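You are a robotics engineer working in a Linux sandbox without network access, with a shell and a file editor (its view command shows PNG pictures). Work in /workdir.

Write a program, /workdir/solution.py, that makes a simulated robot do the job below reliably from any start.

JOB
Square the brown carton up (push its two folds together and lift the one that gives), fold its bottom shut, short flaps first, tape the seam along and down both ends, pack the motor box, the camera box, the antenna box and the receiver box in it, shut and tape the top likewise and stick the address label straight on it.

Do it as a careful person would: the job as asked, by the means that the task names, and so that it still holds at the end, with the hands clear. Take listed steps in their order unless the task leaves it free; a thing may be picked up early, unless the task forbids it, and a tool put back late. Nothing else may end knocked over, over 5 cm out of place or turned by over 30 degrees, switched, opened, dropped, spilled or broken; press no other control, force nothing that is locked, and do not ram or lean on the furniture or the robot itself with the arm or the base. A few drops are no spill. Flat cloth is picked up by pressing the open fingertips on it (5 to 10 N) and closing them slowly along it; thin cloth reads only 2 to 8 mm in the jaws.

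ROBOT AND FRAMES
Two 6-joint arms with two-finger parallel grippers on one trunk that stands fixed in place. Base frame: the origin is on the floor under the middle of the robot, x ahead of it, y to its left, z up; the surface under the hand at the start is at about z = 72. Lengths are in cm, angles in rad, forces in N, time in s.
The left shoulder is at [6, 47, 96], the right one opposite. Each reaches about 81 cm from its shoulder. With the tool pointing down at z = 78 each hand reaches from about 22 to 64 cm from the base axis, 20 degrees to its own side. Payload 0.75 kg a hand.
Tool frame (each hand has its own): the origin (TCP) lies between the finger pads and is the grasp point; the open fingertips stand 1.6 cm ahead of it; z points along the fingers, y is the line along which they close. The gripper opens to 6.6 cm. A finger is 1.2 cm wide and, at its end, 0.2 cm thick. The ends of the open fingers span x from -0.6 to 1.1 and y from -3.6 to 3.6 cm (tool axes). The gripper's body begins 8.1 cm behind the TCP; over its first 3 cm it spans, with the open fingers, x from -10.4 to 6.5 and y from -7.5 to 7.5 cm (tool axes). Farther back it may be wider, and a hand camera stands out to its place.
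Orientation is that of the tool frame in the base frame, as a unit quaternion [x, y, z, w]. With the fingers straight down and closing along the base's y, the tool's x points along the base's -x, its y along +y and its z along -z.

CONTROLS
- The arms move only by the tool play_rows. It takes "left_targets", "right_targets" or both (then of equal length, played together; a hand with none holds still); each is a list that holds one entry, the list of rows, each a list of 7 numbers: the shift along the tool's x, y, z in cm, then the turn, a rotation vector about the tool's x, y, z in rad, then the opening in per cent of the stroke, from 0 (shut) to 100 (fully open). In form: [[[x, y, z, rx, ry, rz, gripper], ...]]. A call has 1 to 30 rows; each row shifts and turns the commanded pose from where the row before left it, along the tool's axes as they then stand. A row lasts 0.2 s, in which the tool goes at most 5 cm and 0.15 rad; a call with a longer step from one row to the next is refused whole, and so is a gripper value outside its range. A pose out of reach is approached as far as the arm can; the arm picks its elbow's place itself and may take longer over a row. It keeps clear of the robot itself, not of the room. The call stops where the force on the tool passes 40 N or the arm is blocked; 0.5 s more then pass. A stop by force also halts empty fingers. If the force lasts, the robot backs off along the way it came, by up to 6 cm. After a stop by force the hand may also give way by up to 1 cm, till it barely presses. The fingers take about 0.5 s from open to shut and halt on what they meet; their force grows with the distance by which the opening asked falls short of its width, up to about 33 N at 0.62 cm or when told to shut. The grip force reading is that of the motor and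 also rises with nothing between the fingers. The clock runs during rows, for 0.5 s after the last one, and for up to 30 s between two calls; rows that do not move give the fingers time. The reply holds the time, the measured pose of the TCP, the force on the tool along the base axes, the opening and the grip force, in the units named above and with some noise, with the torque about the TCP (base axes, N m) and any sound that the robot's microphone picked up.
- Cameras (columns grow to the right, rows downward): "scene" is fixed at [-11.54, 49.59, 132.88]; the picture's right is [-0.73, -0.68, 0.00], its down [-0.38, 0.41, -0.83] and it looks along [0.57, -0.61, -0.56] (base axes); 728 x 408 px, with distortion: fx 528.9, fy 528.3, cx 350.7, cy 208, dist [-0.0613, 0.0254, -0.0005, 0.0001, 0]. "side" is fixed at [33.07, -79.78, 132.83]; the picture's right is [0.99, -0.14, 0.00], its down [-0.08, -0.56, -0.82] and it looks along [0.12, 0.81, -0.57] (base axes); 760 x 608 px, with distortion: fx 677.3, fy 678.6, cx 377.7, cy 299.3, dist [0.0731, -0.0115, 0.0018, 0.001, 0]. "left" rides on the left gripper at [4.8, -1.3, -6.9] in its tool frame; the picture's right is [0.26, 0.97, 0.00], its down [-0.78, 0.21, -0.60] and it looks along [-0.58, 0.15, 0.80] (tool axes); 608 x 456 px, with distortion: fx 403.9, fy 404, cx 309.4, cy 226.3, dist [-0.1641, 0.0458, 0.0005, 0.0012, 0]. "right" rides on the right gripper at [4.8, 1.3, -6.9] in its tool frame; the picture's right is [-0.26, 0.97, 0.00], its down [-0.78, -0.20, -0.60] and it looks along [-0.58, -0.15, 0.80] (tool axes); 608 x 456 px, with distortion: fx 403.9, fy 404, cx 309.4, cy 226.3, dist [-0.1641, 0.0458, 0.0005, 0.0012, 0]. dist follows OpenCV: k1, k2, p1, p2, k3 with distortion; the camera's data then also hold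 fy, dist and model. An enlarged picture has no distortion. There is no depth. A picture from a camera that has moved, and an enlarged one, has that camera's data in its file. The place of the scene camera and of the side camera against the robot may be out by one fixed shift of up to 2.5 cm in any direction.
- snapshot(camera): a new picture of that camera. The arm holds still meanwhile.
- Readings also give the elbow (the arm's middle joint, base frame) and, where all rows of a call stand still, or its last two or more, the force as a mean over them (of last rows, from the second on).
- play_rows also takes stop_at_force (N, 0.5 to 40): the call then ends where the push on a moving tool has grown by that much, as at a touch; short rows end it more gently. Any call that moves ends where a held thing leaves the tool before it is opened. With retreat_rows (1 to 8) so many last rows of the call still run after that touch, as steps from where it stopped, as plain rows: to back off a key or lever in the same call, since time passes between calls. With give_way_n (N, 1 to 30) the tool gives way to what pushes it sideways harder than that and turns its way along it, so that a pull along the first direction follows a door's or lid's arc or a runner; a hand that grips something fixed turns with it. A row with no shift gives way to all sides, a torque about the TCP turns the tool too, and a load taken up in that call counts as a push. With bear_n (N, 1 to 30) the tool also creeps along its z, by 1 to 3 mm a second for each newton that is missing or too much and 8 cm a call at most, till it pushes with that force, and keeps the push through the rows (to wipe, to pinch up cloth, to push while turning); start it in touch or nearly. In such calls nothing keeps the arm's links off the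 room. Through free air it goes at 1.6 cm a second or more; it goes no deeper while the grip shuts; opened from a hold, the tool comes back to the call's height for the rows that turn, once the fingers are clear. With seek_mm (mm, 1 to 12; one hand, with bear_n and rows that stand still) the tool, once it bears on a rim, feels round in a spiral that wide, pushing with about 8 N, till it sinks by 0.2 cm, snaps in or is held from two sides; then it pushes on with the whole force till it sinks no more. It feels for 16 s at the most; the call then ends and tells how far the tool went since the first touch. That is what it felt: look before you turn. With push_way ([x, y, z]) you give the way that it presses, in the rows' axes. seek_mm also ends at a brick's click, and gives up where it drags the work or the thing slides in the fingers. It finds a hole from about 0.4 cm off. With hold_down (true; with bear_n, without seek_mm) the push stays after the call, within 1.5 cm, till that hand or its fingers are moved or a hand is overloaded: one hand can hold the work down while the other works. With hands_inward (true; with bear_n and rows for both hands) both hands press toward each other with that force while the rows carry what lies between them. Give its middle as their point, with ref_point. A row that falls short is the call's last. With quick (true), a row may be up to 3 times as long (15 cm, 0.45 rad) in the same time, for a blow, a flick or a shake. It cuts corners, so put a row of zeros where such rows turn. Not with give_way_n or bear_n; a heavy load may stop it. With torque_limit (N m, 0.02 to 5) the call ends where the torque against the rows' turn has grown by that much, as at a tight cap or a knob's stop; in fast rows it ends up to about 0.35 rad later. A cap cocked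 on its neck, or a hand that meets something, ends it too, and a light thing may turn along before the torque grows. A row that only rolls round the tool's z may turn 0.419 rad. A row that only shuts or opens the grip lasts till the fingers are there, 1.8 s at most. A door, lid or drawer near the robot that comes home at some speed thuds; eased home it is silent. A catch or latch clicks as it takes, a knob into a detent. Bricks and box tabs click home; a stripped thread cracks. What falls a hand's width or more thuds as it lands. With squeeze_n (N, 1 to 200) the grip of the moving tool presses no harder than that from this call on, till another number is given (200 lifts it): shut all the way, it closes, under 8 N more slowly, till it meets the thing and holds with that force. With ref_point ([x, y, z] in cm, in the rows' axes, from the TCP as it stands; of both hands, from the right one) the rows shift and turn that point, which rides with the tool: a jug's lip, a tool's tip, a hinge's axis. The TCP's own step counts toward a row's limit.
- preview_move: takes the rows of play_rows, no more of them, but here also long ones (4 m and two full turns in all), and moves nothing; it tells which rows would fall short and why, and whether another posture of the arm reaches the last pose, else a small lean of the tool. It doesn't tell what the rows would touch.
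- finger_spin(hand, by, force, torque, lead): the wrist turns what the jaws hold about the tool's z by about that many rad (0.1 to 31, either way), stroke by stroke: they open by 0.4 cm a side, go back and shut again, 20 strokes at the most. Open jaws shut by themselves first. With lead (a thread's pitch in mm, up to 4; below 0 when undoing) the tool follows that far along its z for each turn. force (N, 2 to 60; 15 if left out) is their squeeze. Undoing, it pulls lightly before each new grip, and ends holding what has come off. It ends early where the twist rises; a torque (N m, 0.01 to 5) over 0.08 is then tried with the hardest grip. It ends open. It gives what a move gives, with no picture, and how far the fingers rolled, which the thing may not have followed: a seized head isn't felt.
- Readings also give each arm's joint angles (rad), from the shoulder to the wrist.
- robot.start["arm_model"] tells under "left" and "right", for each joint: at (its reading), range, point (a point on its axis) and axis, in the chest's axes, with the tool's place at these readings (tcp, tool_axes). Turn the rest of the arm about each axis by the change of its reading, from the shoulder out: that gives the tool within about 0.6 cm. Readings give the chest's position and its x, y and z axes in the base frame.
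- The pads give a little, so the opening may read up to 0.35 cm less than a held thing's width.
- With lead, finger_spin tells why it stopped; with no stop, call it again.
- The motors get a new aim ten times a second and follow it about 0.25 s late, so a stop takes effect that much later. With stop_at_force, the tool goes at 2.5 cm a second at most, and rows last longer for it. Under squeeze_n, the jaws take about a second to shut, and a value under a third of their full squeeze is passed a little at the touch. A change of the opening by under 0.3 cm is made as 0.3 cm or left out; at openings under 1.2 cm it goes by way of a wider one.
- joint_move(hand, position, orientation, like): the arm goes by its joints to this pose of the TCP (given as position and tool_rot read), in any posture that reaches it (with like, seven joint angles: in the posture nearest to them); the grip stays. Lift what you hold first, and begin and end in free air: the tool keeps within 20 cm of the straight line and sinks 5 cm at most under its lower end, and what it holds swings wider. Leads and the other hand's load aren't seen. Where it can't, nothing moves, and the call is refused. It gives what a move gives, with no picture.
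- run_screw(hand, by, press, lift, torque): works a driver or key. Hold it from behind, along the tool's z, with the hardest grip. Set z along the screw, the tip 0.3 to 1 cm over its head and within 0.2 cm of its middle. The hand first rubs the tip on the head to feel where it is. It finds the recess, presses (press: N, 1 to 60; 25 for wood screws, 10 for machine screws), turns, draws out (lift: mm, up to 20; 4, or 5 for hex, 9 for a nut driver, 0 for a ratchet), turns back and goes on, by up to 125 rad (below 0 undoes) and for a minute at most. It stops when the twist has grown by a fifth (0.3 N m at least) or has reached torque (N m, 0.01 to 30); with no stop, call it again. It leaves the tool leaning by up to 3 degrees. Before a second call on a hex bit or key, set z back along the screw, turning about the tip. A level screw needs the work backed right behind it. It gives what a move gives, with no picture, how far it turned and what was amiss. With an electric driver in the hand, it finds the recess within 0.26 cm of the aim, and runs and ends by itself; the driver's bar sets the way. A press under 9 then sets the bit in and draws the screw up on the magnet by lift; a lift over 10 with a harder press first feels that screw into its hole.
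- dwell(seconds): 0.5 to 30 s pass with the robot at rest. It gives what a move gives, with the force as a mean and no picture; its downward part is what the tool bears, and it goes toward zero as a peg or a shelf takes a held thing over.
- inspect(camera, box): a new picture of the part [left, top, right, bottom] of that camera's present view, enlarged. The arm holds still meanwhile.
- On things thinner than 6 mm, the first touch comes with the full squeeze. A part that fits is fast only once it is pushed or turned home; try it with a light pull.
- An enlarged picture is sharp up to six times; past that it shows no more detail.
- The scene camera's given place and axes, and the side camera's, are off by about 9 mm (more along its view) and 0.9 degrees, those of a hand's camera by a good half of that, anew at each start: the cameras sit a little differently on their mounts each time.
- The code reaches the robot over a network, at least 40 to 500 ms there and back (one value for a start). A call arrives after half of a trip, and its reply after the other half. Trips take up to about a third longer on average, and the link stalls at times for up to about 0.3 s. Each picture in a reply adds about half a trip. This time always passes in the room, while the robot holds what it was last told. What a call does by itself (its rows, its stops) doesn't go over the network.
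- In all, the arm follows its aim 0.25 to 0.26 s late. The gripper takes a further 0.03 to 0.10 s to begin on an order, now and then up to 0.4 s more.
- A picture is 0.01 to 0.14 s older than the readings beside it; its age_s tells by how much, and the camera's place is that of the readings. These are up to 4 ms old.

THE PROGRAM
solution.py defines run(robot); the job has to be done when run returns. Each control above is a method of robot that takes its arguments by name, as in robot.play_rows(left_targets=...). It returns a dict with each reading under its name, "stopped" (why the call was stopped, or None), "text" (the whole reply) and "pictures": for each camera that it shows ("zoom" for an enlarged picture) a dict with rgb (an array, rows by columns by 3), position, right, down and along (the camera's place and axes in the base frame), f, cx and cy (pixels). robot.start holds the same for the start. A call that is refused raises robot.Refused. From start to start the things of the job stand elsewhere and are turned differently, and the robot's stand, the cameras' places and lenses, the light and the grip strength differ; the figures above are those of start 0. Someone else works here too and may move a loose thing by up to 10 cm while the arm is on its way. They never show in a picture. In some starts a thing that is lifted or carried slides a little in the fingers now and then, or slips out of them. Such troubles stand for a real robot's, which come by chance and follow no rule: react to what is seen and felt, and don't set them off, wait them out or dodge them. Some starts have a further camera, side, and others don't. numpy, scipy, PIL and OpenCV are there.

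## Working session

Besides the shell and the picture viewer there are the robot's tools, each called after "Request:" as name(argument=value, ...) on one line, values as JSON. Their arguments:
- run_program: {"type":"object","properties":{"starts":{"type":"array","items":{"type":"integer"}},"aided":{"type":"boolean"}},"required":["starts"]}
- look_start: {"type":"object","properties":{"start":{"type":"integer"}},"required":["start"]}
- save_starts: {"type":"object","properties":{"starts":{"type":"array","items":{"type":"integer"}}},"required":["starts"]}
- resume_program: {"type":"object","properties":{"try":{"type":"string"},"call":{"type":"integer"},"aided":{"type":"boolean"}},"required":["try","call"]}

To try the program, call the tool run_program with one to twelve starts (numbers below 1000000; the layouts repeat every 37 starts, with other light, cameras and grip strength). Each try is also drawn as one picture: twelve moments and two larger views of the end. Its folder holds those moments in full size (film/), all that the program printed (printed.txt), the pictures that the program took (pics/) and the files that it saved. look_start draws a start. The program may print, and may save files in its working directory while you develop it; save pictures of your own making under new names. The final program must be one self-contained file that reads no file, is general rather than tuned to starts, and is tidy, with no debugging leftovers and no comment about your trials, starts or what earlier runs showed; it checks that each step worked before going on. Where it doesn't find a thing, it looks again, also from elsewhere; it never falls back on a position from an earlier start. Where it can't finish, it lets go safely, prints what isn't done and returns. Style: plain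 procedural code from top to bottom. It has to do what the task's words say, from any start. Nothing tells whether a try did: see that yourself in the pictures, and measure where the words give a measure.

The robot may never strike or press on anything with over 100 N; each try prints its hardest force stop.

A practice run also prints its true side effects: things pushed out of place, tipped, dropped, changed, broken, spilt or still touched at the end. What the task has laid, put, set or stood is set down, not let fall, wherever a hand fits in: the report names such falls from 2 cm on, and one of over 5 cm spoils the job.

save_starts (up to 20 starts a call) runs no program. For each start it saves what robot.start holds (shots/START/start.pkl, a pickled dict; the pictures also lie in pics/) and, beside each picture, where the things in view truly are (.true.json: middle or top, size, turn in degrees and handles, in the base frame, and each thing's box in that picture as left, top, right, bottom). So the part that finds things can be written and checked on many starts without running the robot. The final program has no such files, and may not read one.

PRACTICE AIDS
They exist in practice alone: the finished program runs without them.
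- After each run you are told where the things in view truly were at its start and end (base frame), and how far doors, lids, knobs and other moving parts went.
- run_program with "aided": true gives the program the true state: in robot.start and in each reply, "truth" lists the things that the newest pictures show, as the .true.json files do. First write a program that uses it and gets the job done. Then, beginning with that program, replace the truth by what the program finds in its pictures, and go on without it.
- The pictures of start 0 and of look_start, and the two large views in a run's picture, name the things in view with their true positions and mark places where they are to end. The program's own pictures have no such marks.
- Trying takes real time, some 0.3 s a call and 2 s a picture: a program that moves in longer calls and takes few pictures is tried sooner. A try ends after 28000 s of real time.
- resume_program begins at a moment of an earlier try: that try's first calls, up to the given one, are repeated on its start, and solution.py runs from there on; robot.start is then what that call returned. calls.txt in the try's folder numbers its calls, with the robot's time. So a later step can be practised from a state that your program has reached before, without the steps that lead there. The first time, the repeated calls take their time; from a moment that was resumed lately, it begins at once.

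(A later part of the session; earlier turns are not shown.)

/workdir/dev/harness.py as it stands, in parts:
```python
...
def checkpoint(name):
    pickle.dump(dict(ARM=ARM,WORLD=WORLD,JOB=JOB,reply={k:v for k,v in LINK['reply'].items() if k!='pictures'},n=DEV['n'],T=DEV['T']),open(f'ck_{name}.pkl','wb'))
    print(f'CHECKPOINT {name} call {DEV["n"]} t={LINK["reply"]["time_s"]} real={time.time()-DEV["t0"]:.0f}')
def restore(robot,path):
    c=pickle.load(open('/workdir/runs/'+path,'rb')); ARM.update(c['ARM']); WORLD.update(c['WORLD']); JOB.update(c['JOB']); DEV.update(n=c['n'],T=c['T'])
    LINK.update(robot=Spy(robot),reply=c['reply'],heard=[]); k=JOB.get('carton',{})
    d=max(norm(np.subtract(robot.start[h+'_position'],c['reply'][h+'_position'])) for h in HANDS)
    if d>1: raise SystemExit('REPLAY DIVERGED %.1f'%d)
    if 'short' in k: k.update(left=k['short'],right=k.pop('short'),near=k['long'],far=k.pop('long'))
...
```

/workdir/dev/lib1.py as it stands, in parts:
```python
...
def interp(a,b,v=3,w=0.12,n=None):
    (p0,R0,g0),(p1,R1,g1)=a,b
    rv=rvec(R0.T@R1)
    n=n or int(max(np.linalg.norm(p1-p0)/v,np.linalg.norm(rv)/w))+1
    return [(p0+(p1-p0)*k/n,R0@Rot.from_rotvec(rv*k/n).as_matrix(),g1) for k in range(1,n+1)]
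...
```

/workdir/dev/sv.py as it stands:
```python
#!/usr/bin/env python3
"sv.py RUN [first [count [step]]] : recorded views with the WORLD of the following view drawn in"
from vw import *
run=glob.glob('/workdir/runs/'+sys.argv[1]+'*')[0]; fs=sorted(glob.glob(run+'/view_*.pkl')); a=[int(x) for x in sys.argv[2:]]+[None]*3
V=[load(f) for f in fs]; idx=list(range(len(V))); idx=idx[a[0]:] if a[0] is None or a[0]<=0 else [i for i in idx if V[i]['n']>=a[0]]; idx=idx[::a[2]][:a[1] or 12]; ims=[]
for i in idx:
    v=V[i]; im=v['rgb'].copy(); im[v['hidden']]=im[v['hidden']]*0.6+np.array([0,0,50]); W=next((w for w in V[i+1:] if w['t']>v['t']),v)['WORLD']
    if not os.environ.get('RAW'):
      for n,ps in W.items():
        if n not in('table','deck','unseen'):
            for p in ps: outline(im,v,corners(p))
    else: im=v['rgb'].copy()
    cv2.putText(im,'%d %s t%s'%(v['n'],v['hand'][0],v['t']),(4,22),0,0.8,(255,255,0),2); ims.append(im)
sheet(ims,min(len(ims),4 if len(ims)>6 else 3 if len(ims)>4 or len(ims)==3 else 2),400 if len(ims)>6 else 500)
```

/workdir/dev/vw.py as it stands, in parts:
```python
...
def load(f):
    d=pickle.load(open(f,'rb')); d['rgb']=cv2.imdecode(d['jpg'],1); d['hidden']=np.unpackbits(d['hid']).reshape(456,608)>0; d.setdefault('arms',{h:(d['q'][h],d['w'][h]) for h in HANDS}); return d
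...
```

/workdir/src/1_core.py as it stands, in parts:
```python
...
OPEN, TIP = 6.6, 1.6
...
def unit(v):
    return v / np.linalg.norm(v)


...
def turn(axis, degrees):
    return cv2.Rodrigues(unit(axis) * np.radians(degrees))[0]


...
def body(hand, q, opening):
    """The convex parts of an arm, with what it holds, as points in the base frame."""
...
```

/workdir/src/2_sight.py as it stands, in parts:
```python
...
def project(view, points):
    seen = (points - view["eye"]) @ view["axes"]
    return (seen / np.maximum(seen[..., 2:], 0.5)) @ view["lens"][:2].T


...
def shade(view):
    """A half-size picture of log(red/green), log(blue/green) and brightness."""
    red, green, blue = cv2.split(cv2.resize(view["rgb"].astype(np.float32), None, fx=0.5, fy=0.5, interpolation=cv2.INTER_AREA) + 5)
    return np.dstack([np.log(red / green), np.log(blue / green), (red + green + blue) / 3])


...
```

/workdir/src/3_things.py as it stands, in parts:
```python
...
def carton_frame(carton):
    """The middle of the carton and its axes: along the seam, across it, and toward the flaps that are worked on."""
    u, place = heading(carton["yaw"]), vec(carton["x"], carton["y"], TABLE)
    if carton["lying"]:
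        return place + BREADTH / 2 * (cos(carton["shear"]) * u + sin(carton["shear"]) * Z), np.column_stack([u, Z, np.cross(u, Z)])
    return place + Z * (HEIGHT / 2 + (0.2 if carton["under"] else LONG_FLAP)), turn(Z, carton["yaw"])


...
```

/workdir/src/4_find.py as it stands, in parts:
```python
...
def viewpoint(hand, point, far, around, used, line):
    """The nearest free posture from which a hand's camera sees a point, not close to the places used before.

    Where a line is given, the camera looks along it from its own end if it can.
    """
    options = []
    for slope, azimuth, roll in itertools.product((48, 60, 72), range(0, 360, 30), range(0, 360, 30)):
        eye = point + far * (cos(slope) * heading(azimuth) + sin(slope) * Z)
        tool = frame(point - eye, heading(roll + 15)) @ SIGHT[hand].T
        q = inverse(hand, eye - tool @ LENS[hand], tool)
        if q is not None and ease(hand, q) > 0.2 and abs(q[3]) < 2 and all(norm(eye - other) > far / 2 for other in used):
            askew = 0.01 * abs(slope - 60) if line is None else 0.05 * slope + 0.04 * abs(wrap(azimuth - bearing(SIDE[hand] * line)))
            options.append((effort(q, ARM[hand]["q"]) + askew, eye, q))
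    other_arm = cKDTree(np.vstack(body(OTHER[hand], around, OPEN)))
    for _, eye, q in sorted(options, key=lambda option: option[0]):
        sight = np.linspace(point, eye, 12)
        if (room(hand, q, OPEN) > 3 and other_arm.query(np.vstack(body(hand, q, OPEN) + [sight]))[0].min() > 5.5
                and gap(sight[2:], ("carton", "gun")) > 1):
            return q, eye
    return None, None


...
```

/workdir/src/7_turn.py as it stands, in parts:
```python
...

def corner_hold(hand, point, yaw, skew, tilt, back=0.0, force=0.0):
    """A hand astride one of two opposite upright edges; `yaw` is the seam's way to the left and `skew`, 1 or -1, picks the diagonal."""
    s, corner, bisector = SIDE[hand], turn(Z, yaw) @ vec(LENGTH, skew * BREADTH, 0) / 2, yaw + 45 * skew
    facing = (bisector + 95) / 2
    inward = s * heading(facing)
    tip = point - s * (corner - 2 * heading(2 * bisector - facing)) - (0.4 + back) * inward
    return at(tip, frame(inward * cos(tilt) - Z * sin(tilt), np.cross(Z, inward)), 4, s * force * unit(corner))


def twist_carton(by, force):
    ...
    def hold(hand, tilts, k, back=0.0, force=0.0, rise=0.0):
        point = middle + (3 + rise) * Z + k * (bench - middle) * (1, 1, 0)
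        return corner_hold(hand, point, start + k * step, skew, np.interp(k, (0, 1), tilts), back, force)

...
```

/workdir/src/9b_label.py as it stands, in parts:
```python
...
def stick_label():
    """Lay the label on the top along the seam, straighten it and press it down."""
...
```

Request:
resume_program(try="097_start0", call=555, aided=true)

```text
start 0: the program ran to its end; ended at 1127 s after 122 calls; force stops 0; side effects: ct label is still touched; picture: runs/098_start0/film.png
truly, at the start (base frame, cm): brown carton middle [44.3, -10.8, 72.2], turned -108.0 degrees; motor box middle [37.4, 23.9, 74.0], turned 157.0 degrees; brown carton inside top [40.1, -9.4, 79.8], turned -108.0 degrees; camera box middle [31.3, 6.9, 73.8], turned 117.0 degrees; antenna box middle [46.6, 22.0, 73.4], turned -79.0 degrees; receiver box middle [41.0, 9.2, 73.2], turned 88.0 degrees; address label middle [56.1, 13.2, 79.5], turned -66.0 degrees; label feeder middle [59.6, 14.8, 75.7], turned -66.0 degrees; brown carton left bottom flap middle [37.3, -4.9, 72.8], turned to 0.0 degrees (shut 90.0, open 0.0); brown carton back bottom flap middle [31.3, -22.4, 73.1], turned to 0.0 degrees (shut 90.0, open 0.0); brown carton front bottom flap middle [35.9, -8.1, 72.2], turned to 0.0 degrees (shut 90.0, open 0.0); brown carton back wall middle [39.8, -25.1, 73.1], turned to 178.0 degrees (shut 90.0, open 0.0); brown carton right bottom flap middle [30.6, -25.8, 72.4], turned to -0.0 degrees (shut 90.0, open 0.0); brown carton left wall middle [45.4, -7.5, 72.8], turned to 2.0 degrees (shut 90.0, open 0.0); brown carton right wall middle [38.7, -28.4, 72.4], turned to 2.0 degrees (shut 90.0, open 0.0); brown carton back top flap middle [48.2,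 -27.8, 73.1], turned to 0.0 degrees (shut 90.0, open 0.0)
truly, at the end (base frame, cm): brown carton middle [47.1, -9.9, 77.2], turned -92.0 degrees; address label middle [39.9, -9.2, 83.5], turned 176.0 degrees; brown carton left top flap middle [39.8, -2.3, 81.5], turned to 95.9 degrees (shut 90.0, open 0.0); brown carton front top flap middle [43.3, -9.8, 82.3], turned to 90.5 degrees (shut 90.0, open 0.0); brown carton back top flap middle [35.6, -9.7, 82.3], turned to 90.4 degrees (shut 90.0, open 0.0); brown carton left wall middle [39.9, 1.4, 77.2], turned to 89.0 degrees (shut 90.0, open 0.0); brown carton back wall middle [31.8, -9.5, 77.2], turned to 91.0 degrees (shut 90.0, open 0.0); brown carton right top flap middle [39.1, -17.1, 81.8], turned to 92.4 degrees (shut 90.0, open 0.0); brown carton right wall middle [39.0, -20.9, 77.2], turned to 89.0 degrees (shut 90.0, open 0.0); label feeder middle [59.6, 14.8, 75.7], turned -66.0 degrees; red tape gun middle [51.1, -50.2, 74.9], turned -6.0 degrees; carton leaflet middle [78.4, -20.1, 85.3], turned -90.0 degrees
truly, parts that move: brown carton left bottom flap turns from 90 (shut) to 0 (open) degrees: 0 at the start, 0 to 89.8 on the way, 89.7 at the end; brown carton back bottom flap turns from 90 (shut) to 0 (open) degrees: 0 at the start, 0 to 0 on the way, 0 at the end; brown carton front bottom flap turns from 90 (shut) to 0 (open) degrees: 0 at the start, 0 to 0 on the way, 0 at the end; brown carton back wall turns from 90 (shut) to 0 (open) degrees: 178 at the start, 90.8 to 178 on the way, 91 at the end; brown carton right bottom flap turns from 90 (shut) to 0 (open) degrees: -0 at the start, -0 to 89.8 on the way, 89.7 at the end; brown carton left wall turns from 90 (shut) to 0 (open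) degrees: 2 at the start, 2 to 89.2 on the way, 89 at the end; brown carton right wall turns from 90 (shut) to 0 (open) degrees: 2 at the start, 2 to 89.2 on the way, 89 at the end; brown carton back top flap turns from 90 (shut) to 0 (open) degrees: 0 at the start, 0 to 90.6 on the way, 90.4 at the end
] -92 
      1046.1 heard: rip
  c1 t=1046.1 roller uvz [10.5  0.7  0.7] lean 38 in tool [-3.5 -3.2 20.6] model [-2.9 -3.4 20.3] swivel 4.9 F [12.  2. -1.] w 2.16 M [39.5 -9.6 77.2] -92 
  c2 t=1048.3 roller uvz [12.5  0.8  0.3] lean 46 in tool [-3.5 -3.6 20.6] model [-2.9 -3.4 20.3] swivel 6.4 F [ 0.  2. -0.] w 2.16 M [39.5 -9.6 77.2] -92 
  c3 t=1051.0 roller uvz [13.3  0.7 -2.2] lean 60 in tool [-3.3 -3.7 20.6] model [-2.9 -3.4 20.3] swivel 8.5 F [ 0. -0. -1.] w 2.16 M [39.5 -9.6 77.2] -92 
      1052.2 heard: rip
  c4 t=1052.2 roller uvz [12.3  1.  -3.3] lean 58 in tool [-2.9 -5.7 20.3] model [-2.9 -3.4 20.3] swivel 8.3 F [ 2. -6.  1.] w 2.24 M [39.5 -9.6 77.2] -92 
      1054.8 heard: rip, snap, rip
  tab t=1054.8 roller uvz [12.2  1.3 -7.5] lean 62 in tool [-3.1 -5.6 20.3] model [-2.9 -3.4 20.3] swivel 9.0 F [-2. -6.  1.] w 2.27 M [39.5 -9.6 77.2] -92 
      1057.7 heard: snap
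  lean t=1057.7 roller uvz [13.9  1.5 -6.4] lean 26 in tool [-3.2 -6.1 20.2] model [-2.9 -3.4 20.3] swivel 3.3 F [ 2. -7. -6.] w 2.27 M [39.5 -9.6 77.2] -92 
  off t=1060.9 roller uvz [23.3  0.8 -7.3] lean 25 in tool [-3.1 -6.1 20.2] model [-2.9 -3.4 20.3] swivel 2.6 F [ 5.  0. -7.] w 2.27 M [39.5 -9.6 77.2] -92 
CHECKPOINT top call 653 t=1079.5 real=232
     1082.9 carton  x 39.4 y -9.5 yaw -91.0 err [-0.   0.2  0. ] yaw 1.0 q=0.87 cpu 0.3
     1086.9 label err [-0.5  0.7] yaw 2.6 q=0.91 cpu 0.1 
   pinch (2.01, 13, 25, -20, -1)
   label taken [-21.8  12.1  10.6] askew -64 tilt 22 [86.2, 89.3] left tip [-20.8   9.3  11.8] M [39.5 -9.6 77.2] 
   label above [-1.   0.3  8.5] askew -2 tilt 34 [83.3, 88.2] left tip [-4.  -0.2 10.4] M [39.5 -9.6 77.2] 
   label down [-0.5  0.4  6.3] askew -2 tilt 12 [82.4, 84.5] left tip [-4.  -0.1  6.8] M [39.5 -9.6 77.2] 
Traceback (most recent call last):
  File "solution.py", line 1929, in run
    try: main(robot)
         ~~~~^^^^^^^
  File "solution.py", line 1993, in main
    stick_label(); checkpoint('end')
    ~~~~~~~~~~~^^
  File "solution.py", line 1846, in stick_label
    laid, askew = locate_laid_label(top); print('   askew', askew)
                  ~~~~~~~~~~~~~~~~~^^^^^
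  File "solution.py", line 1814, in locate_laid_label
    locate("label", partial(find_laid_label, top), ["right"], top, 30)
    ~~~~~~^^^^^^^^^^^^^^^^^^^^^^^^^^^^^^^^^^^^^^^^^^^^^^^^^^^^^^^^^^^^
  File "solution.py", line 974, in locate
    raise Trouble(f"the {name} is not to be seen")
<run_path>.Trouble: the label is not to be seen
END t 1126.5 calls 677 real 276
```

```bash
cd /workdir && head -24 runs/098_start0/printed.txt | cut -c1-200; RAW=1 python dev/sv.py 098_start0 -4
```

```text
     918.0 carton  x 38.0 y -8.6 yaw -269.4 N90 R95 F90 L95 err [-0.1  0.7  0. ] yaw -0.4 q=0.87 cpu 0.8
   tw held plan 90.6 true-plan 0.4 hands-aim 0.5 span -0.6 mid err [-0.  -0.1  0. ] mid [38.  -8.7 80.3] true [38.1 -9.2 77.3]
   tw turned plan 192.6 true-plan -8.6 hands-aim -5.4 span -0.4 mid err [ 1.   0.3 -0.1] mid [40.  -8.7 80.2] true [40.3 -9.3 77.2]
   tw eased plan 192.6 true-plan -3.6 hands-aim -1.3 span -0.0 mid err [ 0.2  0.1 -0.1] mid [39.2 -8.9 80.2] true [39.4 -9.4 77.2]
     949.4 carton  x 39.0 y -8.7 yaw -169.2 N90 R95 F90 L95 err [-0.2  0.8  0. ] yaw 1.8 q=0.87 cpu 1.1
   tw held plan 10.8 true-plan -2.8 hands-aim -0.5 span -0.6 mid err [ 0.  -0.1 -0. ] mid [39.  -8.8 80.2] true [39.3 -9.6 77.3]
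   tw turned plan 90.0 true-plan -19.0 hands-aim -9.1 span 0.5 mid err [ 1.4  1.1 -0.1] mid [40.4 -7.9 80.2] true [40.8 -8.5 77.2]
   tw eased plan 90.0 true-plan -10.0 hands-aim -1.0 span 1.0 mid err [ 0.3 -0.1 -0.2] mid [39.3 -9.1 80.1] true [40.  -9.7 77.2]
     975.7 carton  x 39.9 y -9.0 yaw -99.2 N90 R95 F90 L95 err [-0.   0.8  0. ] yaw 0.8 q=0.87 cpu 1.0
   tw held plan 80.8 true-plan -1.8 hands-aim 0.2 span -0.6 mid err [-0.   0.2  0.1] mid [39.9 -8.8 80.4] true [40.  -9.2 77.3]
   tw turned plan 90.0 true-plan -5.0 hands-aim -3.3 span -0.9 mid err [0.6 0.6 0.2] mid [39.6 -8.4 80.5] true [39.8 -9.  77.4]
   tw eased plan 90.0 true-plan -2.0 hands-aim -0.1 span -0.2 mid err [0.2 0.1 0.2] mid [39.2 -8.9 80.4] true [39.3 -9.3 77.2]
     996.9 carton  x 39.1 y -8.9 yaw -90.9 N90 R95 F90 L95 err [-0.1  0.6  0. ] yaw 1.1 q=0.87 cpu 1.2
     1013.0 gun err [0.4 0.6] yaw 0.9 q=0.69 cpu 0.3 
     1015.5 gun err [0.3 0.8] yaw 1.2 q=0.43 cpu 0.3 
  beside t=1032.8 roller uvz [24.1 -0.4  3.5] lean 10 in tool [-2.9 -4.  20.8] model [-3.3 -3.4 19.8] swivel -1.0 F [15.  2.  0.] w 2.16 M [39.5 -9.6 77.2] -92 
   hung [-9.78 -0.3 ] 0.7847940274779922
  above t=1037.0 roller uvz [-2.8  0.3  2.1] lean 25 in tool [-3.6 -3.9 20.6] model [-2.8 -3.4 19.9] swivel 2.6 F [-14.  -9. -12.] w 2.16 M [39.5 -9.6 77.2] -92 
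      1038.9 heard: rip
  down t=1038.9 roller uvz [-2.9  0.4  0.6] lean 25 in tool [-3.4 -3.9 20.7] model [-2.8 -3.4 19.9] swivel 2.6 F [ 9.  5. 14.] w 2.16 M [39.5 -9.6 77.2] -92 
  slide (np.float64(-9.778894042968751), np.float64(-0.3820762957578812))
      1040.0 heard: rip
      1044.3 heard: rip, rip, rip
  edge t=1044.3 roller uvz [8.9 0.7 0.6] lean 33 in tool [-3.3 -3.4 20.6] model [-2.9 -3.4 20.3] swivel 4.1 F [10.  3.  5.] w 2.16 M [39.5 -9.6 77.2] -92 
```

View /workdir/runs/098_start0/film.png

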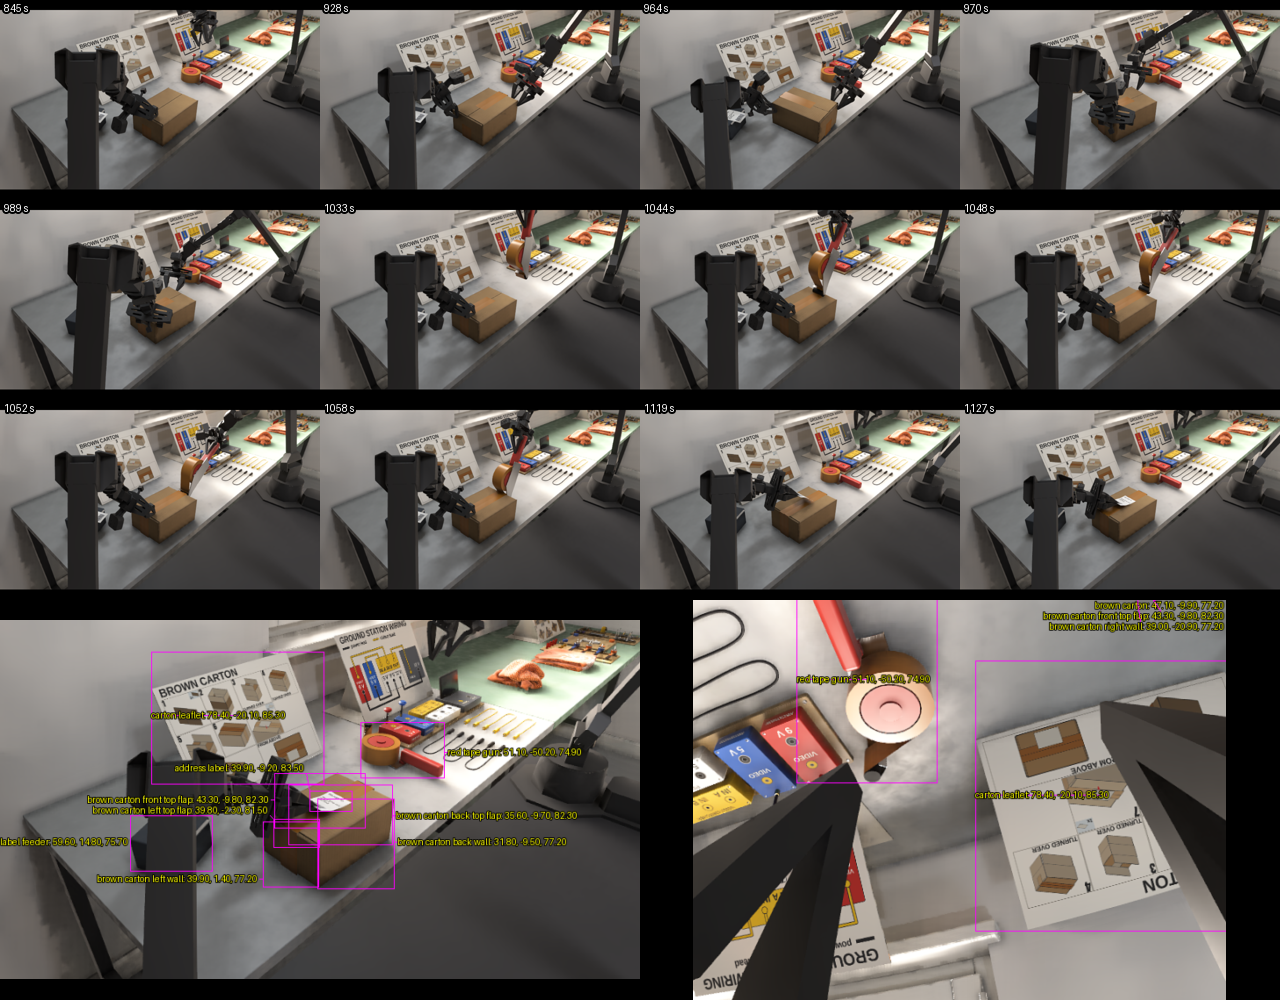

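```bash
cd /workdir && python - <<'E'
p='src/4_find.py'; s=open(p).read()
s=s.replace('body(hand, q, OPEN) + [sight]))','body(hand, q, OPEN) + [sight[4:]]))')
open(p,'w').write(s)
p='src/7_turn.py'; s=open(p).read()
s=s.replace('def corner_hold(hand, point, yaw, skew, tilt, back=0.0, force=0.0):','def corner_hold(hand, point, yaw, skew, tilt, back, force, lead):')
s=s.replace('4, s * force * unit(corner))','4, s * force * turn(Z, -lead) @ unit(corner))')
s=s.replace('np.interp(k, (0, 1), tilts), back, force)','np.interp(k, (0, 1), tilts), back, force, np.clip(k * step, -12, 12))')
open(p,'w').write(s)
E
cat > dev/m6.py <<'E'
def main(robot):
    restore(robot,'098_start0/ck_top.pkl')
    stick_label(); checkpoint('end')
E
dev/mk dev/m6.py && python dev/mock.py 0 098_start0/ck_top.pkl | tail -3
```

```text
06:09:24
CHECKPOINT end call 686 t=1164.0 real=1
END t 1164.0 calls 686 real 1
MOCK OK 33 calls 1164.0 s
```

Request:
resume_program(try="098_start0", call=653, aided=true)

```text
start 0: the program ran to its end; ended at 1132 s after 27 calls; force stops 0; side effects: ct label is still touched; picture: runs/099_start0/film.png
truly, at the start (base frame, cm): brown carton middle [44.3, -10.8, 72.2], turned -108.0 degrees; motor box middle [37.4, 23.9, 74.0], turned 157.0 degrees; brown carton inside top [40.1, -9.4, 79.8], turned -108.0 degrees; camera box middle [31.3, 6.9, 73.8], turned 117.0 degrees; antenna box middle [46.6, 22.0, 73.4], turned -79.0 degrees; receiver box middle [41.0, 9.2, 73.2], turned 88.0 degrees; address label middle [56.1, 13.2, 79.5], turned -66.0 degrees; label feeder middle [59.6, 14.8, 75.7], turned -66.0 degrees; brown carton left bottom flap middle [37.3, -4.9, 72.8], turned to 0.0 degrees (shut 90.0, open 0.0); brown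 carton back bottom flap middle [31.3, -22.4, 73.1], turned to 0.0 degrees (shut 90.0, open 0.0); brown carton front bottom flap middle [35.9, -8.1, 72.2], turned to 0.0 degrees (shut 90.0, open 0.0); brown carton back wall middle [39.8, -25.1, 73.1], turned to 178.0 degrees (shut 90.0, open 0.0); brown carton right bottom flap middle [30.6, -25.8, 72.4], turned to -0.0 degrees (shut 90.0, open 0.0); brown carton left wall middle [45.4, -7.5, 72.8], turned to 2.0 degrees (shut 90.0, open 0.0); brown carton right wall middle [38.7, -28.4, 72.4], turned to 2.0 degrees (shut 90.0, open 0.0); brown carton back top flap middle [48.2, -27.8, 73.1], turned to 0.0 degrees (shut 90.0, open 0.0)
truly, at the end (base frame, cm): brown carton middle [47.1, -9.9, 77.2], turned -92.0 degrees; address label middle [40.0, -9.1, 83.5], turned 176.0 degrees; brown carton left top flap middle [39.8, -2.3, 81.5], turned to 95.9 degrees (shut 90.0, open 0.0); brown carton front top flap middle [43.3, -9.8, 82.3], turned to 90.5 degrees (shut 90.0, open 0.0); brown carton back top flap middle [35.6, -9.7, 82.3], turned to 90.4 degrees (shut 90.0, open 0.0); brown carton left wall middle [39.9, 1.4, 77.2], turned to 89.0 degrees (shut 90.0, open 0.0); brown carton back wall middle [31.8, -9.5, 77.2], turned to 91.0 degrees (shut 90.0, open 0.0); brown carton right top flap middle [39.1, -17.1, 81.8], turned to 91.9 degrees (shut 90.0, open 0.0); brown carton right wall middle [39.0, -20.9, 77.2], turned to 89.0 degrees (shut 90.0, open 0.0); label feeder middle [59.6, 14.8, 75.7], turned -66.0 degrees; carton leaflet middle [78.4, -20.1, 85.3], turned -90.0 degrees
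truly, parts that move: brown carton left bottom flap turns from 90 (shut) to 0 (open) degrees: 0 at the start, 0 to 0 on the way, 0 at the end; brown carton back bottom flap turns from 90 (shut) to 0 (open) degrees: 0 at the start, 0 to 90 on the way, 90 at the end; brown carton front bottom flap turns from 90 (shut) to 0 (open) degrees: 0 at the start, 0 to 0 on the way, 0 at the end; brown carton back wall turns from 90 (shut) to 0 (open) degrees: 178 at the start, 90.8 to 178 on the way, 91 at the end; brown carton right bottom flap turns from 90 (shut) to 0 (open) degrees: -0 at the start, -0 to -0 on the way, -0 at the end; brown carton left wall turns from 90 (shut) to 0 (open) degrees: 2 at the start, 2 to 89.2 on the way, 89 at the end; brown carton right wall turns from 90 (shut) to 0 (open) degrees: 2 at the start, 2 to 89.2 on the way, 89 at the end; brown carton back top flap turns from 90 (shut) to 0 (open) degrees: 0 at the start, 0 to 90.5 on the way, 90.4 at the end
     1083.0 carton  x 39.5 y -9.4 yaw -92.0 err [0.  0.2 0. ] yaw -0.0 q=0.88 cpu 0.2
     1086.8 label err [-0.4  0.7] yaw 2.3 q=0.93 cpu 0.2 
   pinch (2.01, 13, 25, -20, -1)
   label taken [-21.9  12.2  10.7] askew -64 tilt 20 [86.5, 89.3] left tip [-20.9   9.3  11.9] M [39.5 -9.6 77.2] 
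   label above [-1.1  0.4  8.7] askew -3 tilt 33 [83.5, 88.3] left tip [-4.1 -0.  10.5] M [39.5 -9.6 77.2] 
   label down [-0.6  0.4  6.3] askew -2 tilt 12 [82.4, 84.6] left tip [-4.1 -0.   6.8] M [39.5 -9.6 77.2] 
   laid [39.91 -9.33 -1.95] -0.6845425867507886
   laid [ 39.67 -10.74  -3.42] -0.25925925925925924
   laid [ 38.98 -10.94 170.  ] 0.0
   laid [ 38.98 -10.94 170.  ] 0.0
Traceback (most recent call last):
  File "solution.py", line 1929, in run
    try: main(robot)
         ~~~~^^^^^^^
  File "solution.py", line 1992, in main
    stick_label(); checkpoint('end')
    ~~~~~~~~~~~^^
  File "solution.py", line 1846, in stick_label
    laid, askew = locate_laid_label(top); print('   askew', askew)
                  ~~~~~~~~~~~~~~~~~^^^^^
  File "solution.py", line 1814, in locate_laid_label
    locate("label", partial(find_laid_label, top), ["right"], top, 30)
    ~~~~~~^^^^^^^^^^^^^^^^^^^^^^^^^^^^^^^^^^^^^^^^^^^^^^^^^^^^^^^^^^^^
  File "solution.py", line 974, in locate
    raise Trouble(f"the {name} is not to be seen")
<run_path>.Trouble: the label is not to be seen
END t 1132.3 calls 680 real 189
```

```bash
cd /workdir && python dev/sv.py 099_start0 -6; cat dev/ld.py dev/vw.py dev/ov.py
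```

```text
"load the sources as one namespace: from ld import *"
import glob,pickle,json,sys,time
for _f in sorted(glob.glob('/workdir/src/[0-9]*.py')): exec(compile(open(_f).read(),_f,'exec'),globals())
np.set_printoptions(precision=2,suppress=True,linewidth=200)
def things(s):
    T={}
    for f in sorted(glob.glob(f'/workdir/shots/{s}/pics/*.true.json')):
        for t in json.load(open(f))['things']: T[t['name']]=t
    return T
class Still:
    def __init__(s,r): s.start=r
    def snapshot(s,camera): return s.start
def plates(c):
    out=[]
    for f in carton_faces(c):
        a,b=f[1]-f[0],f[3]-f[0]; ax=np.column_stack([unit(a),unit(b),unit(np.cross(a,b))]); out.append(block(f.mean(0),ax,(norm(a),norm(b),0.36)))
    return out
PN=['Nw','Nf','Nu','Rw','Rf','Ru','Fw','Ff','Fu','Lw','Lf','Lu']; BN=['f-','f+','rail','lens','D405','wrist','arm','load']
def touch(hand,tip,tool,opening,c,skip=1.5):
    ARM.setdefault(hand,dict(load=None)); q=inverse(hand,tip,tool)
    if q is None: return 'None'
    best=[]
    for n,part in zip(BN,body(hand,q,opening)):
        if n[0]=='f': part=part[(tip-part)@tool[:,2]>skip]
        best+=[(distance(part,p).min(),n,m) for p,m in zip(plates(c),PN)]
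    f=min(b for b in best if b[1][0]=='f'); r=min(b for b in best if b[1][0]!='f')
    return 'e%.2f q6 %.1f %s/%s %.1f %s/%s %.1f'%(ease(hand,q),q[5],f[1],f[2],f[0],r[1],r[2],r[0])
def report(tag,stage,c,skip=1.5):
    qs={h:inverse(h,*stage[h][:2]) for h in stage}
    t=[touch(h,*stage[h][:2],stage[h][2] or 0,c,skip) for h in stage]
    print(tag,' | '.join(t),'| apart %.1f'%apart(qs,{h:stage[h][2] or 0 for h in HANDS}) if len(qs)==2 and all(q is not None for q in qs.values()) else '')
def CART(x=39.5,y=-10,yaw=-90,**k): return {**dict(x=x,y=y,yaw=yaw,lying=False,shear=90,**UNFOLDED),**k}
from ld import *
import os
def load(f):
    d=pickle.load(open(f,'rb')); d['rgb']=cv2.imdecode(d['jpg'],1); d['hidden']=np.unpackbits(d['hid']).reshape(456,608)>0; d.setdefault('arms',{h:(d['q'][h],d['w'][h]) for h in HANDS}); return d
def start_of(run): return int(run.rstrip('/').split('start')[-1])
def surveyed(run,redo=False):
    run='/workdir/runs/'+run; V=[load(f) for f in sorted(glob.glob(run+'/view_*.pkl'))][:16]
    c=pickle.load(open(run+'/ck_survey.pkl','rb')); ARM.update(c['ARM']); LINK['reply']=c['reply']; WORLD.clear()
    if redo or not os.path.exists(run+'/cal.pkl'):
        P=calibrate(V); pickle.dump((P,{h:(ARM[h]['offset'],ARM[h]['mount'],ARM[h]['white']) for h in HANDS}),open(run+'/cal.pkl','wb'))
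    P,cal=pickle.load(open(run+'/cal.pkl','rb'))
    for h in HANDS: ARM[h]['offset'],ARM[h]['mount'],ARM[h]['white']=cal[h]
    for v in V: place(v,*cal[v['hand']][:2]); hide_arms(v,14)
    T=dict(c['T']); T.update({k:v for k,v in things(start_of(run)%37).items() if k not in T})
    return V,P,T
def tblock(t): return block(t['centre'],turn(Z,t['yaw']),t['size'])
def outline(im,v,pts,col=(0,255,0)):
    if ((pts-v['eye'])@v['axes'][:,2]).min()<1: return
    cv2.polylines(im,[cv2.convexHull(np.round(project(v,pts)*8).astype(np.int32))],True,col,1,cv2.LINE_AA,3)
def sheet(ims,n,w=480,f='/workdir/v/a.jpg'):
    ims=[cv2.resize(i,(w,int(w*ims[0].shape[0]/ims[0].shape[1])),interpolation=cv2.INTER_AREA) for i in ims]; ims+=[ims[0]*0]*(-len(ims)%n)
    cv2.imwrite(f,np.vstack([np.hstack(ims[i:i+n]) for i in range(0,len(ims),n)])[...,::-1],[cv2.IMWRITE_JPEG_QUALITY,90])
RUNS=[os.path.basename(os.path.dirname(f)) for f in sorted(glob.glob('/workdir/runs/*/ck_survey.pkl'))]
#!/usr/bin/env python3
"ov.py RUN n... : views with the fitted carton (green) and the carton tint"
from vw import *
run=glob.glob('/workdir/runs/'+sys.argv[1]+'*')[0]; fs=sorted(glob.glob(run+'/view_*.pkl')); V=[load(f) for f in fs]; ims=[]; ts=[]
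for n in map(int,sys.argv[2:]):
    i=[k for k,v in enumerate(V) if v['n']==n][0]; v=V[i]; ARM.update(v['ARM']); im=v['rgb'].copy()
    c=next((w for w in V[i+1:] if w['t']>v['t']),v)['job']['carton']
    for f in carton_faces(c): outline(im,v,f)
    t=tint(v,'carton'); ims.append(im); ts.append(cv2.resize(np.dstack([(t*127+128).astype(np.uint8)]*3),(608,456)))
sheet(ims+ts,len(ims),500 if len(ims)<4 else 400)
```

View /workdir/v/a.jpg

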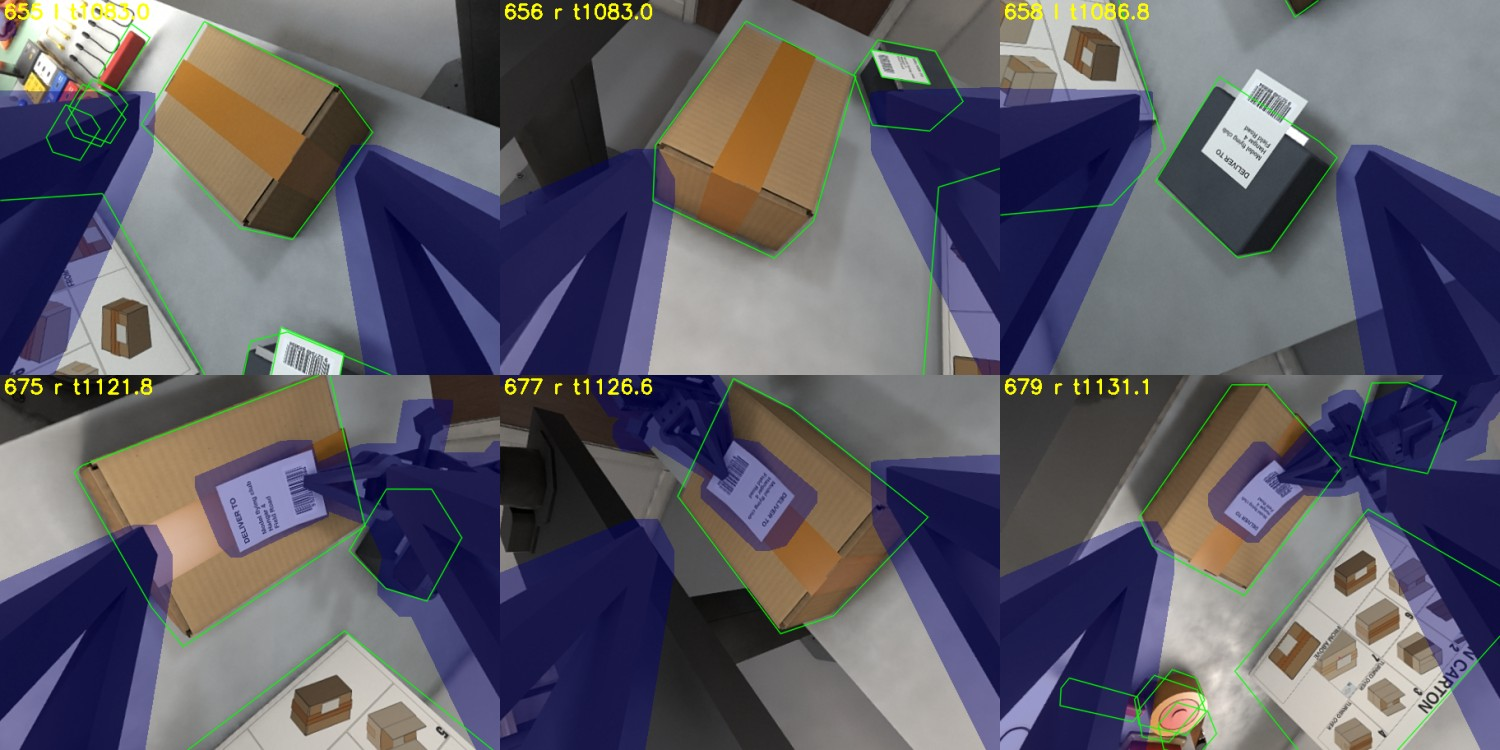

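```bash
cd /workdir && cat > dev/t16.py <<'E'
from vw import *
def patch(view,middle,a,b):
    pts=middle+np.array([i*a+j*b for i in np.linspace(-1,1,5) for j in np.linspace(-1,1,7)])
    px=np.round(project(view,pts)/2).astype(int); s=shade(view); ok=(px>=0).all(1)&(px<s.shape[1::-1]).all(1); px=px[ok]
    px=px[~view['hidden'][2*px[:,1],2*px[:,0]]]
    return np.median(s[px[:,1],px[:,0]],0) if len(px)>12 else None
for run in sys.argv[1:]:
    fs=sorted(glob.glob(glob.glob('/workdir/runs/'+run+'*')[0]+'/view_*.pkl')); V=[load(f) for f in fs]
    for i,v in enumerate(V):
        c=next((w for w in V[i+1:] if w['t']>v['t']),v)['job'].get('carton')
        if not c or c.get('near',0)<80 or c['lying']: continue
        m,ax=carton_frame(c); u,w=ax[:,0],ax[:,1]; top=m+5.3*Z; out=''
        if abs(np.degrees(np.arccos(unit(top-v['eye'])@v['axes'][:,2])))>25: continue
        for x in (-9,-5,0,5,9):
            ps=[patch(v,top+x*u+y*w,u,w*(1.4 if y==0 else .8)) for y in (0,-5.3,5.3)]
            out+=' %s'%(np.round((ps[0]-np.mean([p for p in ps[1:] if p is not None],0))[:2]*100).astype(int) if ps[0] is not None and any(p is not None for p in ps[1:]) else '-')
        for s in (-1,1):
            if (v['eye']-m)@u*s>16:
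                out+=' end%d'%s
                for d in (1.8,3.2,7.5):
                    ps=[patch(v,top+s*11.4*u-d*Z+y*w,0.6*Z,w*(1.4 if y==0 else .8)) for y in (0,-5.3,5.3)]
                    out+=' %s'%(np.round((ps[0]-np.mean([p for p in ps[1:] if p is not None],0))[:2]*100).astype(int) if ps[0] is not None and any(p is not None for p in ps[1:]) else '-')
                out+=' L%.0f'%ps[0][2] if ps[0] is not None else ''
        print(run,v['n'],v['hand'][0],out)
E
cd dev && python t16.py 081 082 083 097 098 099
```

```text
081 256 l  [-1  8] [-10  26] [ 22 -50] [ 1 -3] [  8 -14] end1 [1 2] [ 5 -6] [  9 -12] L51
081 257 r  [1 6] [-10  26] [ 23 -58] [ 2 -5] [  9 -16] end-1 [  7 -11] [  7 -11] [ 13 -18] L113
081 274 l  [0 0] [ 11 -25] [0 0] [-1  2] [ 0 -1]
081 275 r  [0 0] [ 11 -31] [0 0] [1 4] [-1  0]
081 292 l  [ 21 -45] [ 21 -49] [0 1] [  6 -10] [ 0 -1] end-1 [ 20 -40] [ 20 -39] [-8 16] L126
081 293 r  [ 22 -51] [ 22 -51] [0 0] [0 0] [ 1 -2] end1 [ 12 -17] [ 12 -16] [-1  2] L87
082 256 l  [-9 13] [ 0 -1] [ 10 -23] [0 0] [-1  1]
082 257 r  [-11  15] [0 0] [ 12 -33] [0 0] [ 1 -2]
082 275 l  [0 1] [0 0] [ 10 -20] [1 0] [-1  1] end-1 [ 10 -15] [ 10 -15] [-5  7] L58
082 276 r  [-10  13] [0 0] [  9 -13] [1 0] [0 0]
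082 292 l  [ 17 -32] [ 21 -47] [ 21 -49] [0 0] [0 0] end-1 [ 5 -7] [ 6 -9] [ 0 -1] L56
082 293 r  [ 19 -49] [ 23 -64] [ 23 -61] [0 0] [0 0] end1 [0 0] [0 0] [ 0 -1] L96
082 303 l  [ 21 -43] [ 21 -47] [ 22 -51] [0 0] [0 0] end-1 [10 -2] [9 0] [0 0] L51
082 304 r  [ 24 -66] [ 24 -65] [ 23 -60] [0 0] [0 0] end1 [0 0] [ 0 -1] [0 0] L99
097 557 l  [0 0] [1 0] [ 11 -27] [0 0] [-7 12]
097 558 r  [-1  1] [0 0] [ 12 -36] [0 0] [-1  1]
097 567 l  [0 0] [0 0] [ 10 -18] [0 0] [-1  0] end-1 [-9 15] [-10  14] [1 0] L105
097 568 r  [-3  3] [0 1] [  9 -14] [0 0] [0 0]
097 576 l  [ 20 -42] [ 21 -47] [ 21 -51] [0 1] [0 0] end-1 [10 -5] [ 9 -2] [ 9 -2] L52
097 577 r  [ 23 -66] [ 23 -66] [ 23 -64] [0 1] [0 1] end1 [0 0] [0 0] [ 15 -18] L70
098 557 l  [0 0] [0 0] [ 11 -25] [0 0] [-6 13]
098 558 r  [-1  1] [0 0] [ 12 -34] [-1  0] [-2  2]
098 572 l  [0 0] [0 0] [ 10 -19] [0 0] [0 0] end-1 [-9 14] [-10  15] [ 1 -1] L95
098 573 r  [-3  3] [0 0] [  9 -15] [0 0] [0 0]
098 587 l  [ 20 -40] [ 21 -47] [ 21 -51] [0 1] [0 0] end-1 [ 4 -7] [  8 -12] [ 1 -2] L50
098 588 r  [ 22 -58] [ 23 -64] [ 23 -63] [0 0] [0 0] end1 [ 2 -2] [0 0] [ 15 -15] L86
098 602 l  [ 20 -42] [ 21 -46] [ 22 -51] [0 1] [0 0] end-1 [10 -3] [ 9 -1] [8 0] L53
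098 603 r  [ 24 -65] [ 23 -65] [ 23 -62] [0 0] [0 0] end1 [0 0] [0 0] [ 16 -20] L91
098 655 l  [ 19 -41] [ 21 -45] [ 21 -52] [ 22 -53] [ 22 -52] end-1 [11 -4] [10 -2] [ 9 -1] L54
098 656 r  [ 24 -66] [ 23 -64] [ 23 -61] [ 22 -56] [ 22 -49] end1 [ 17 -23] [ 16 -21] [ 16 -17] L84
099 655 l  [ 20 -40] [ 20 -45] [ 22 -51] [ 22 -54] [ 22 -52] end-1 [10 -3] [ 9 -2] [8 1] L55
099 656 r  [ 24 -67] [ 23 -64] [ 23 -61] [ 22 -56] [ 22 -49] end1 [ 17 -23] [ 16 -21] [ 16 -17] L83
099 675 r  - - - [2 9] [-2 17]
099 677 r  - - - - [ 18 -27] end1 [8 2] [8 1] [8 2] L89
099 679 r  - - - [ 14 -19] [11 -9]
```

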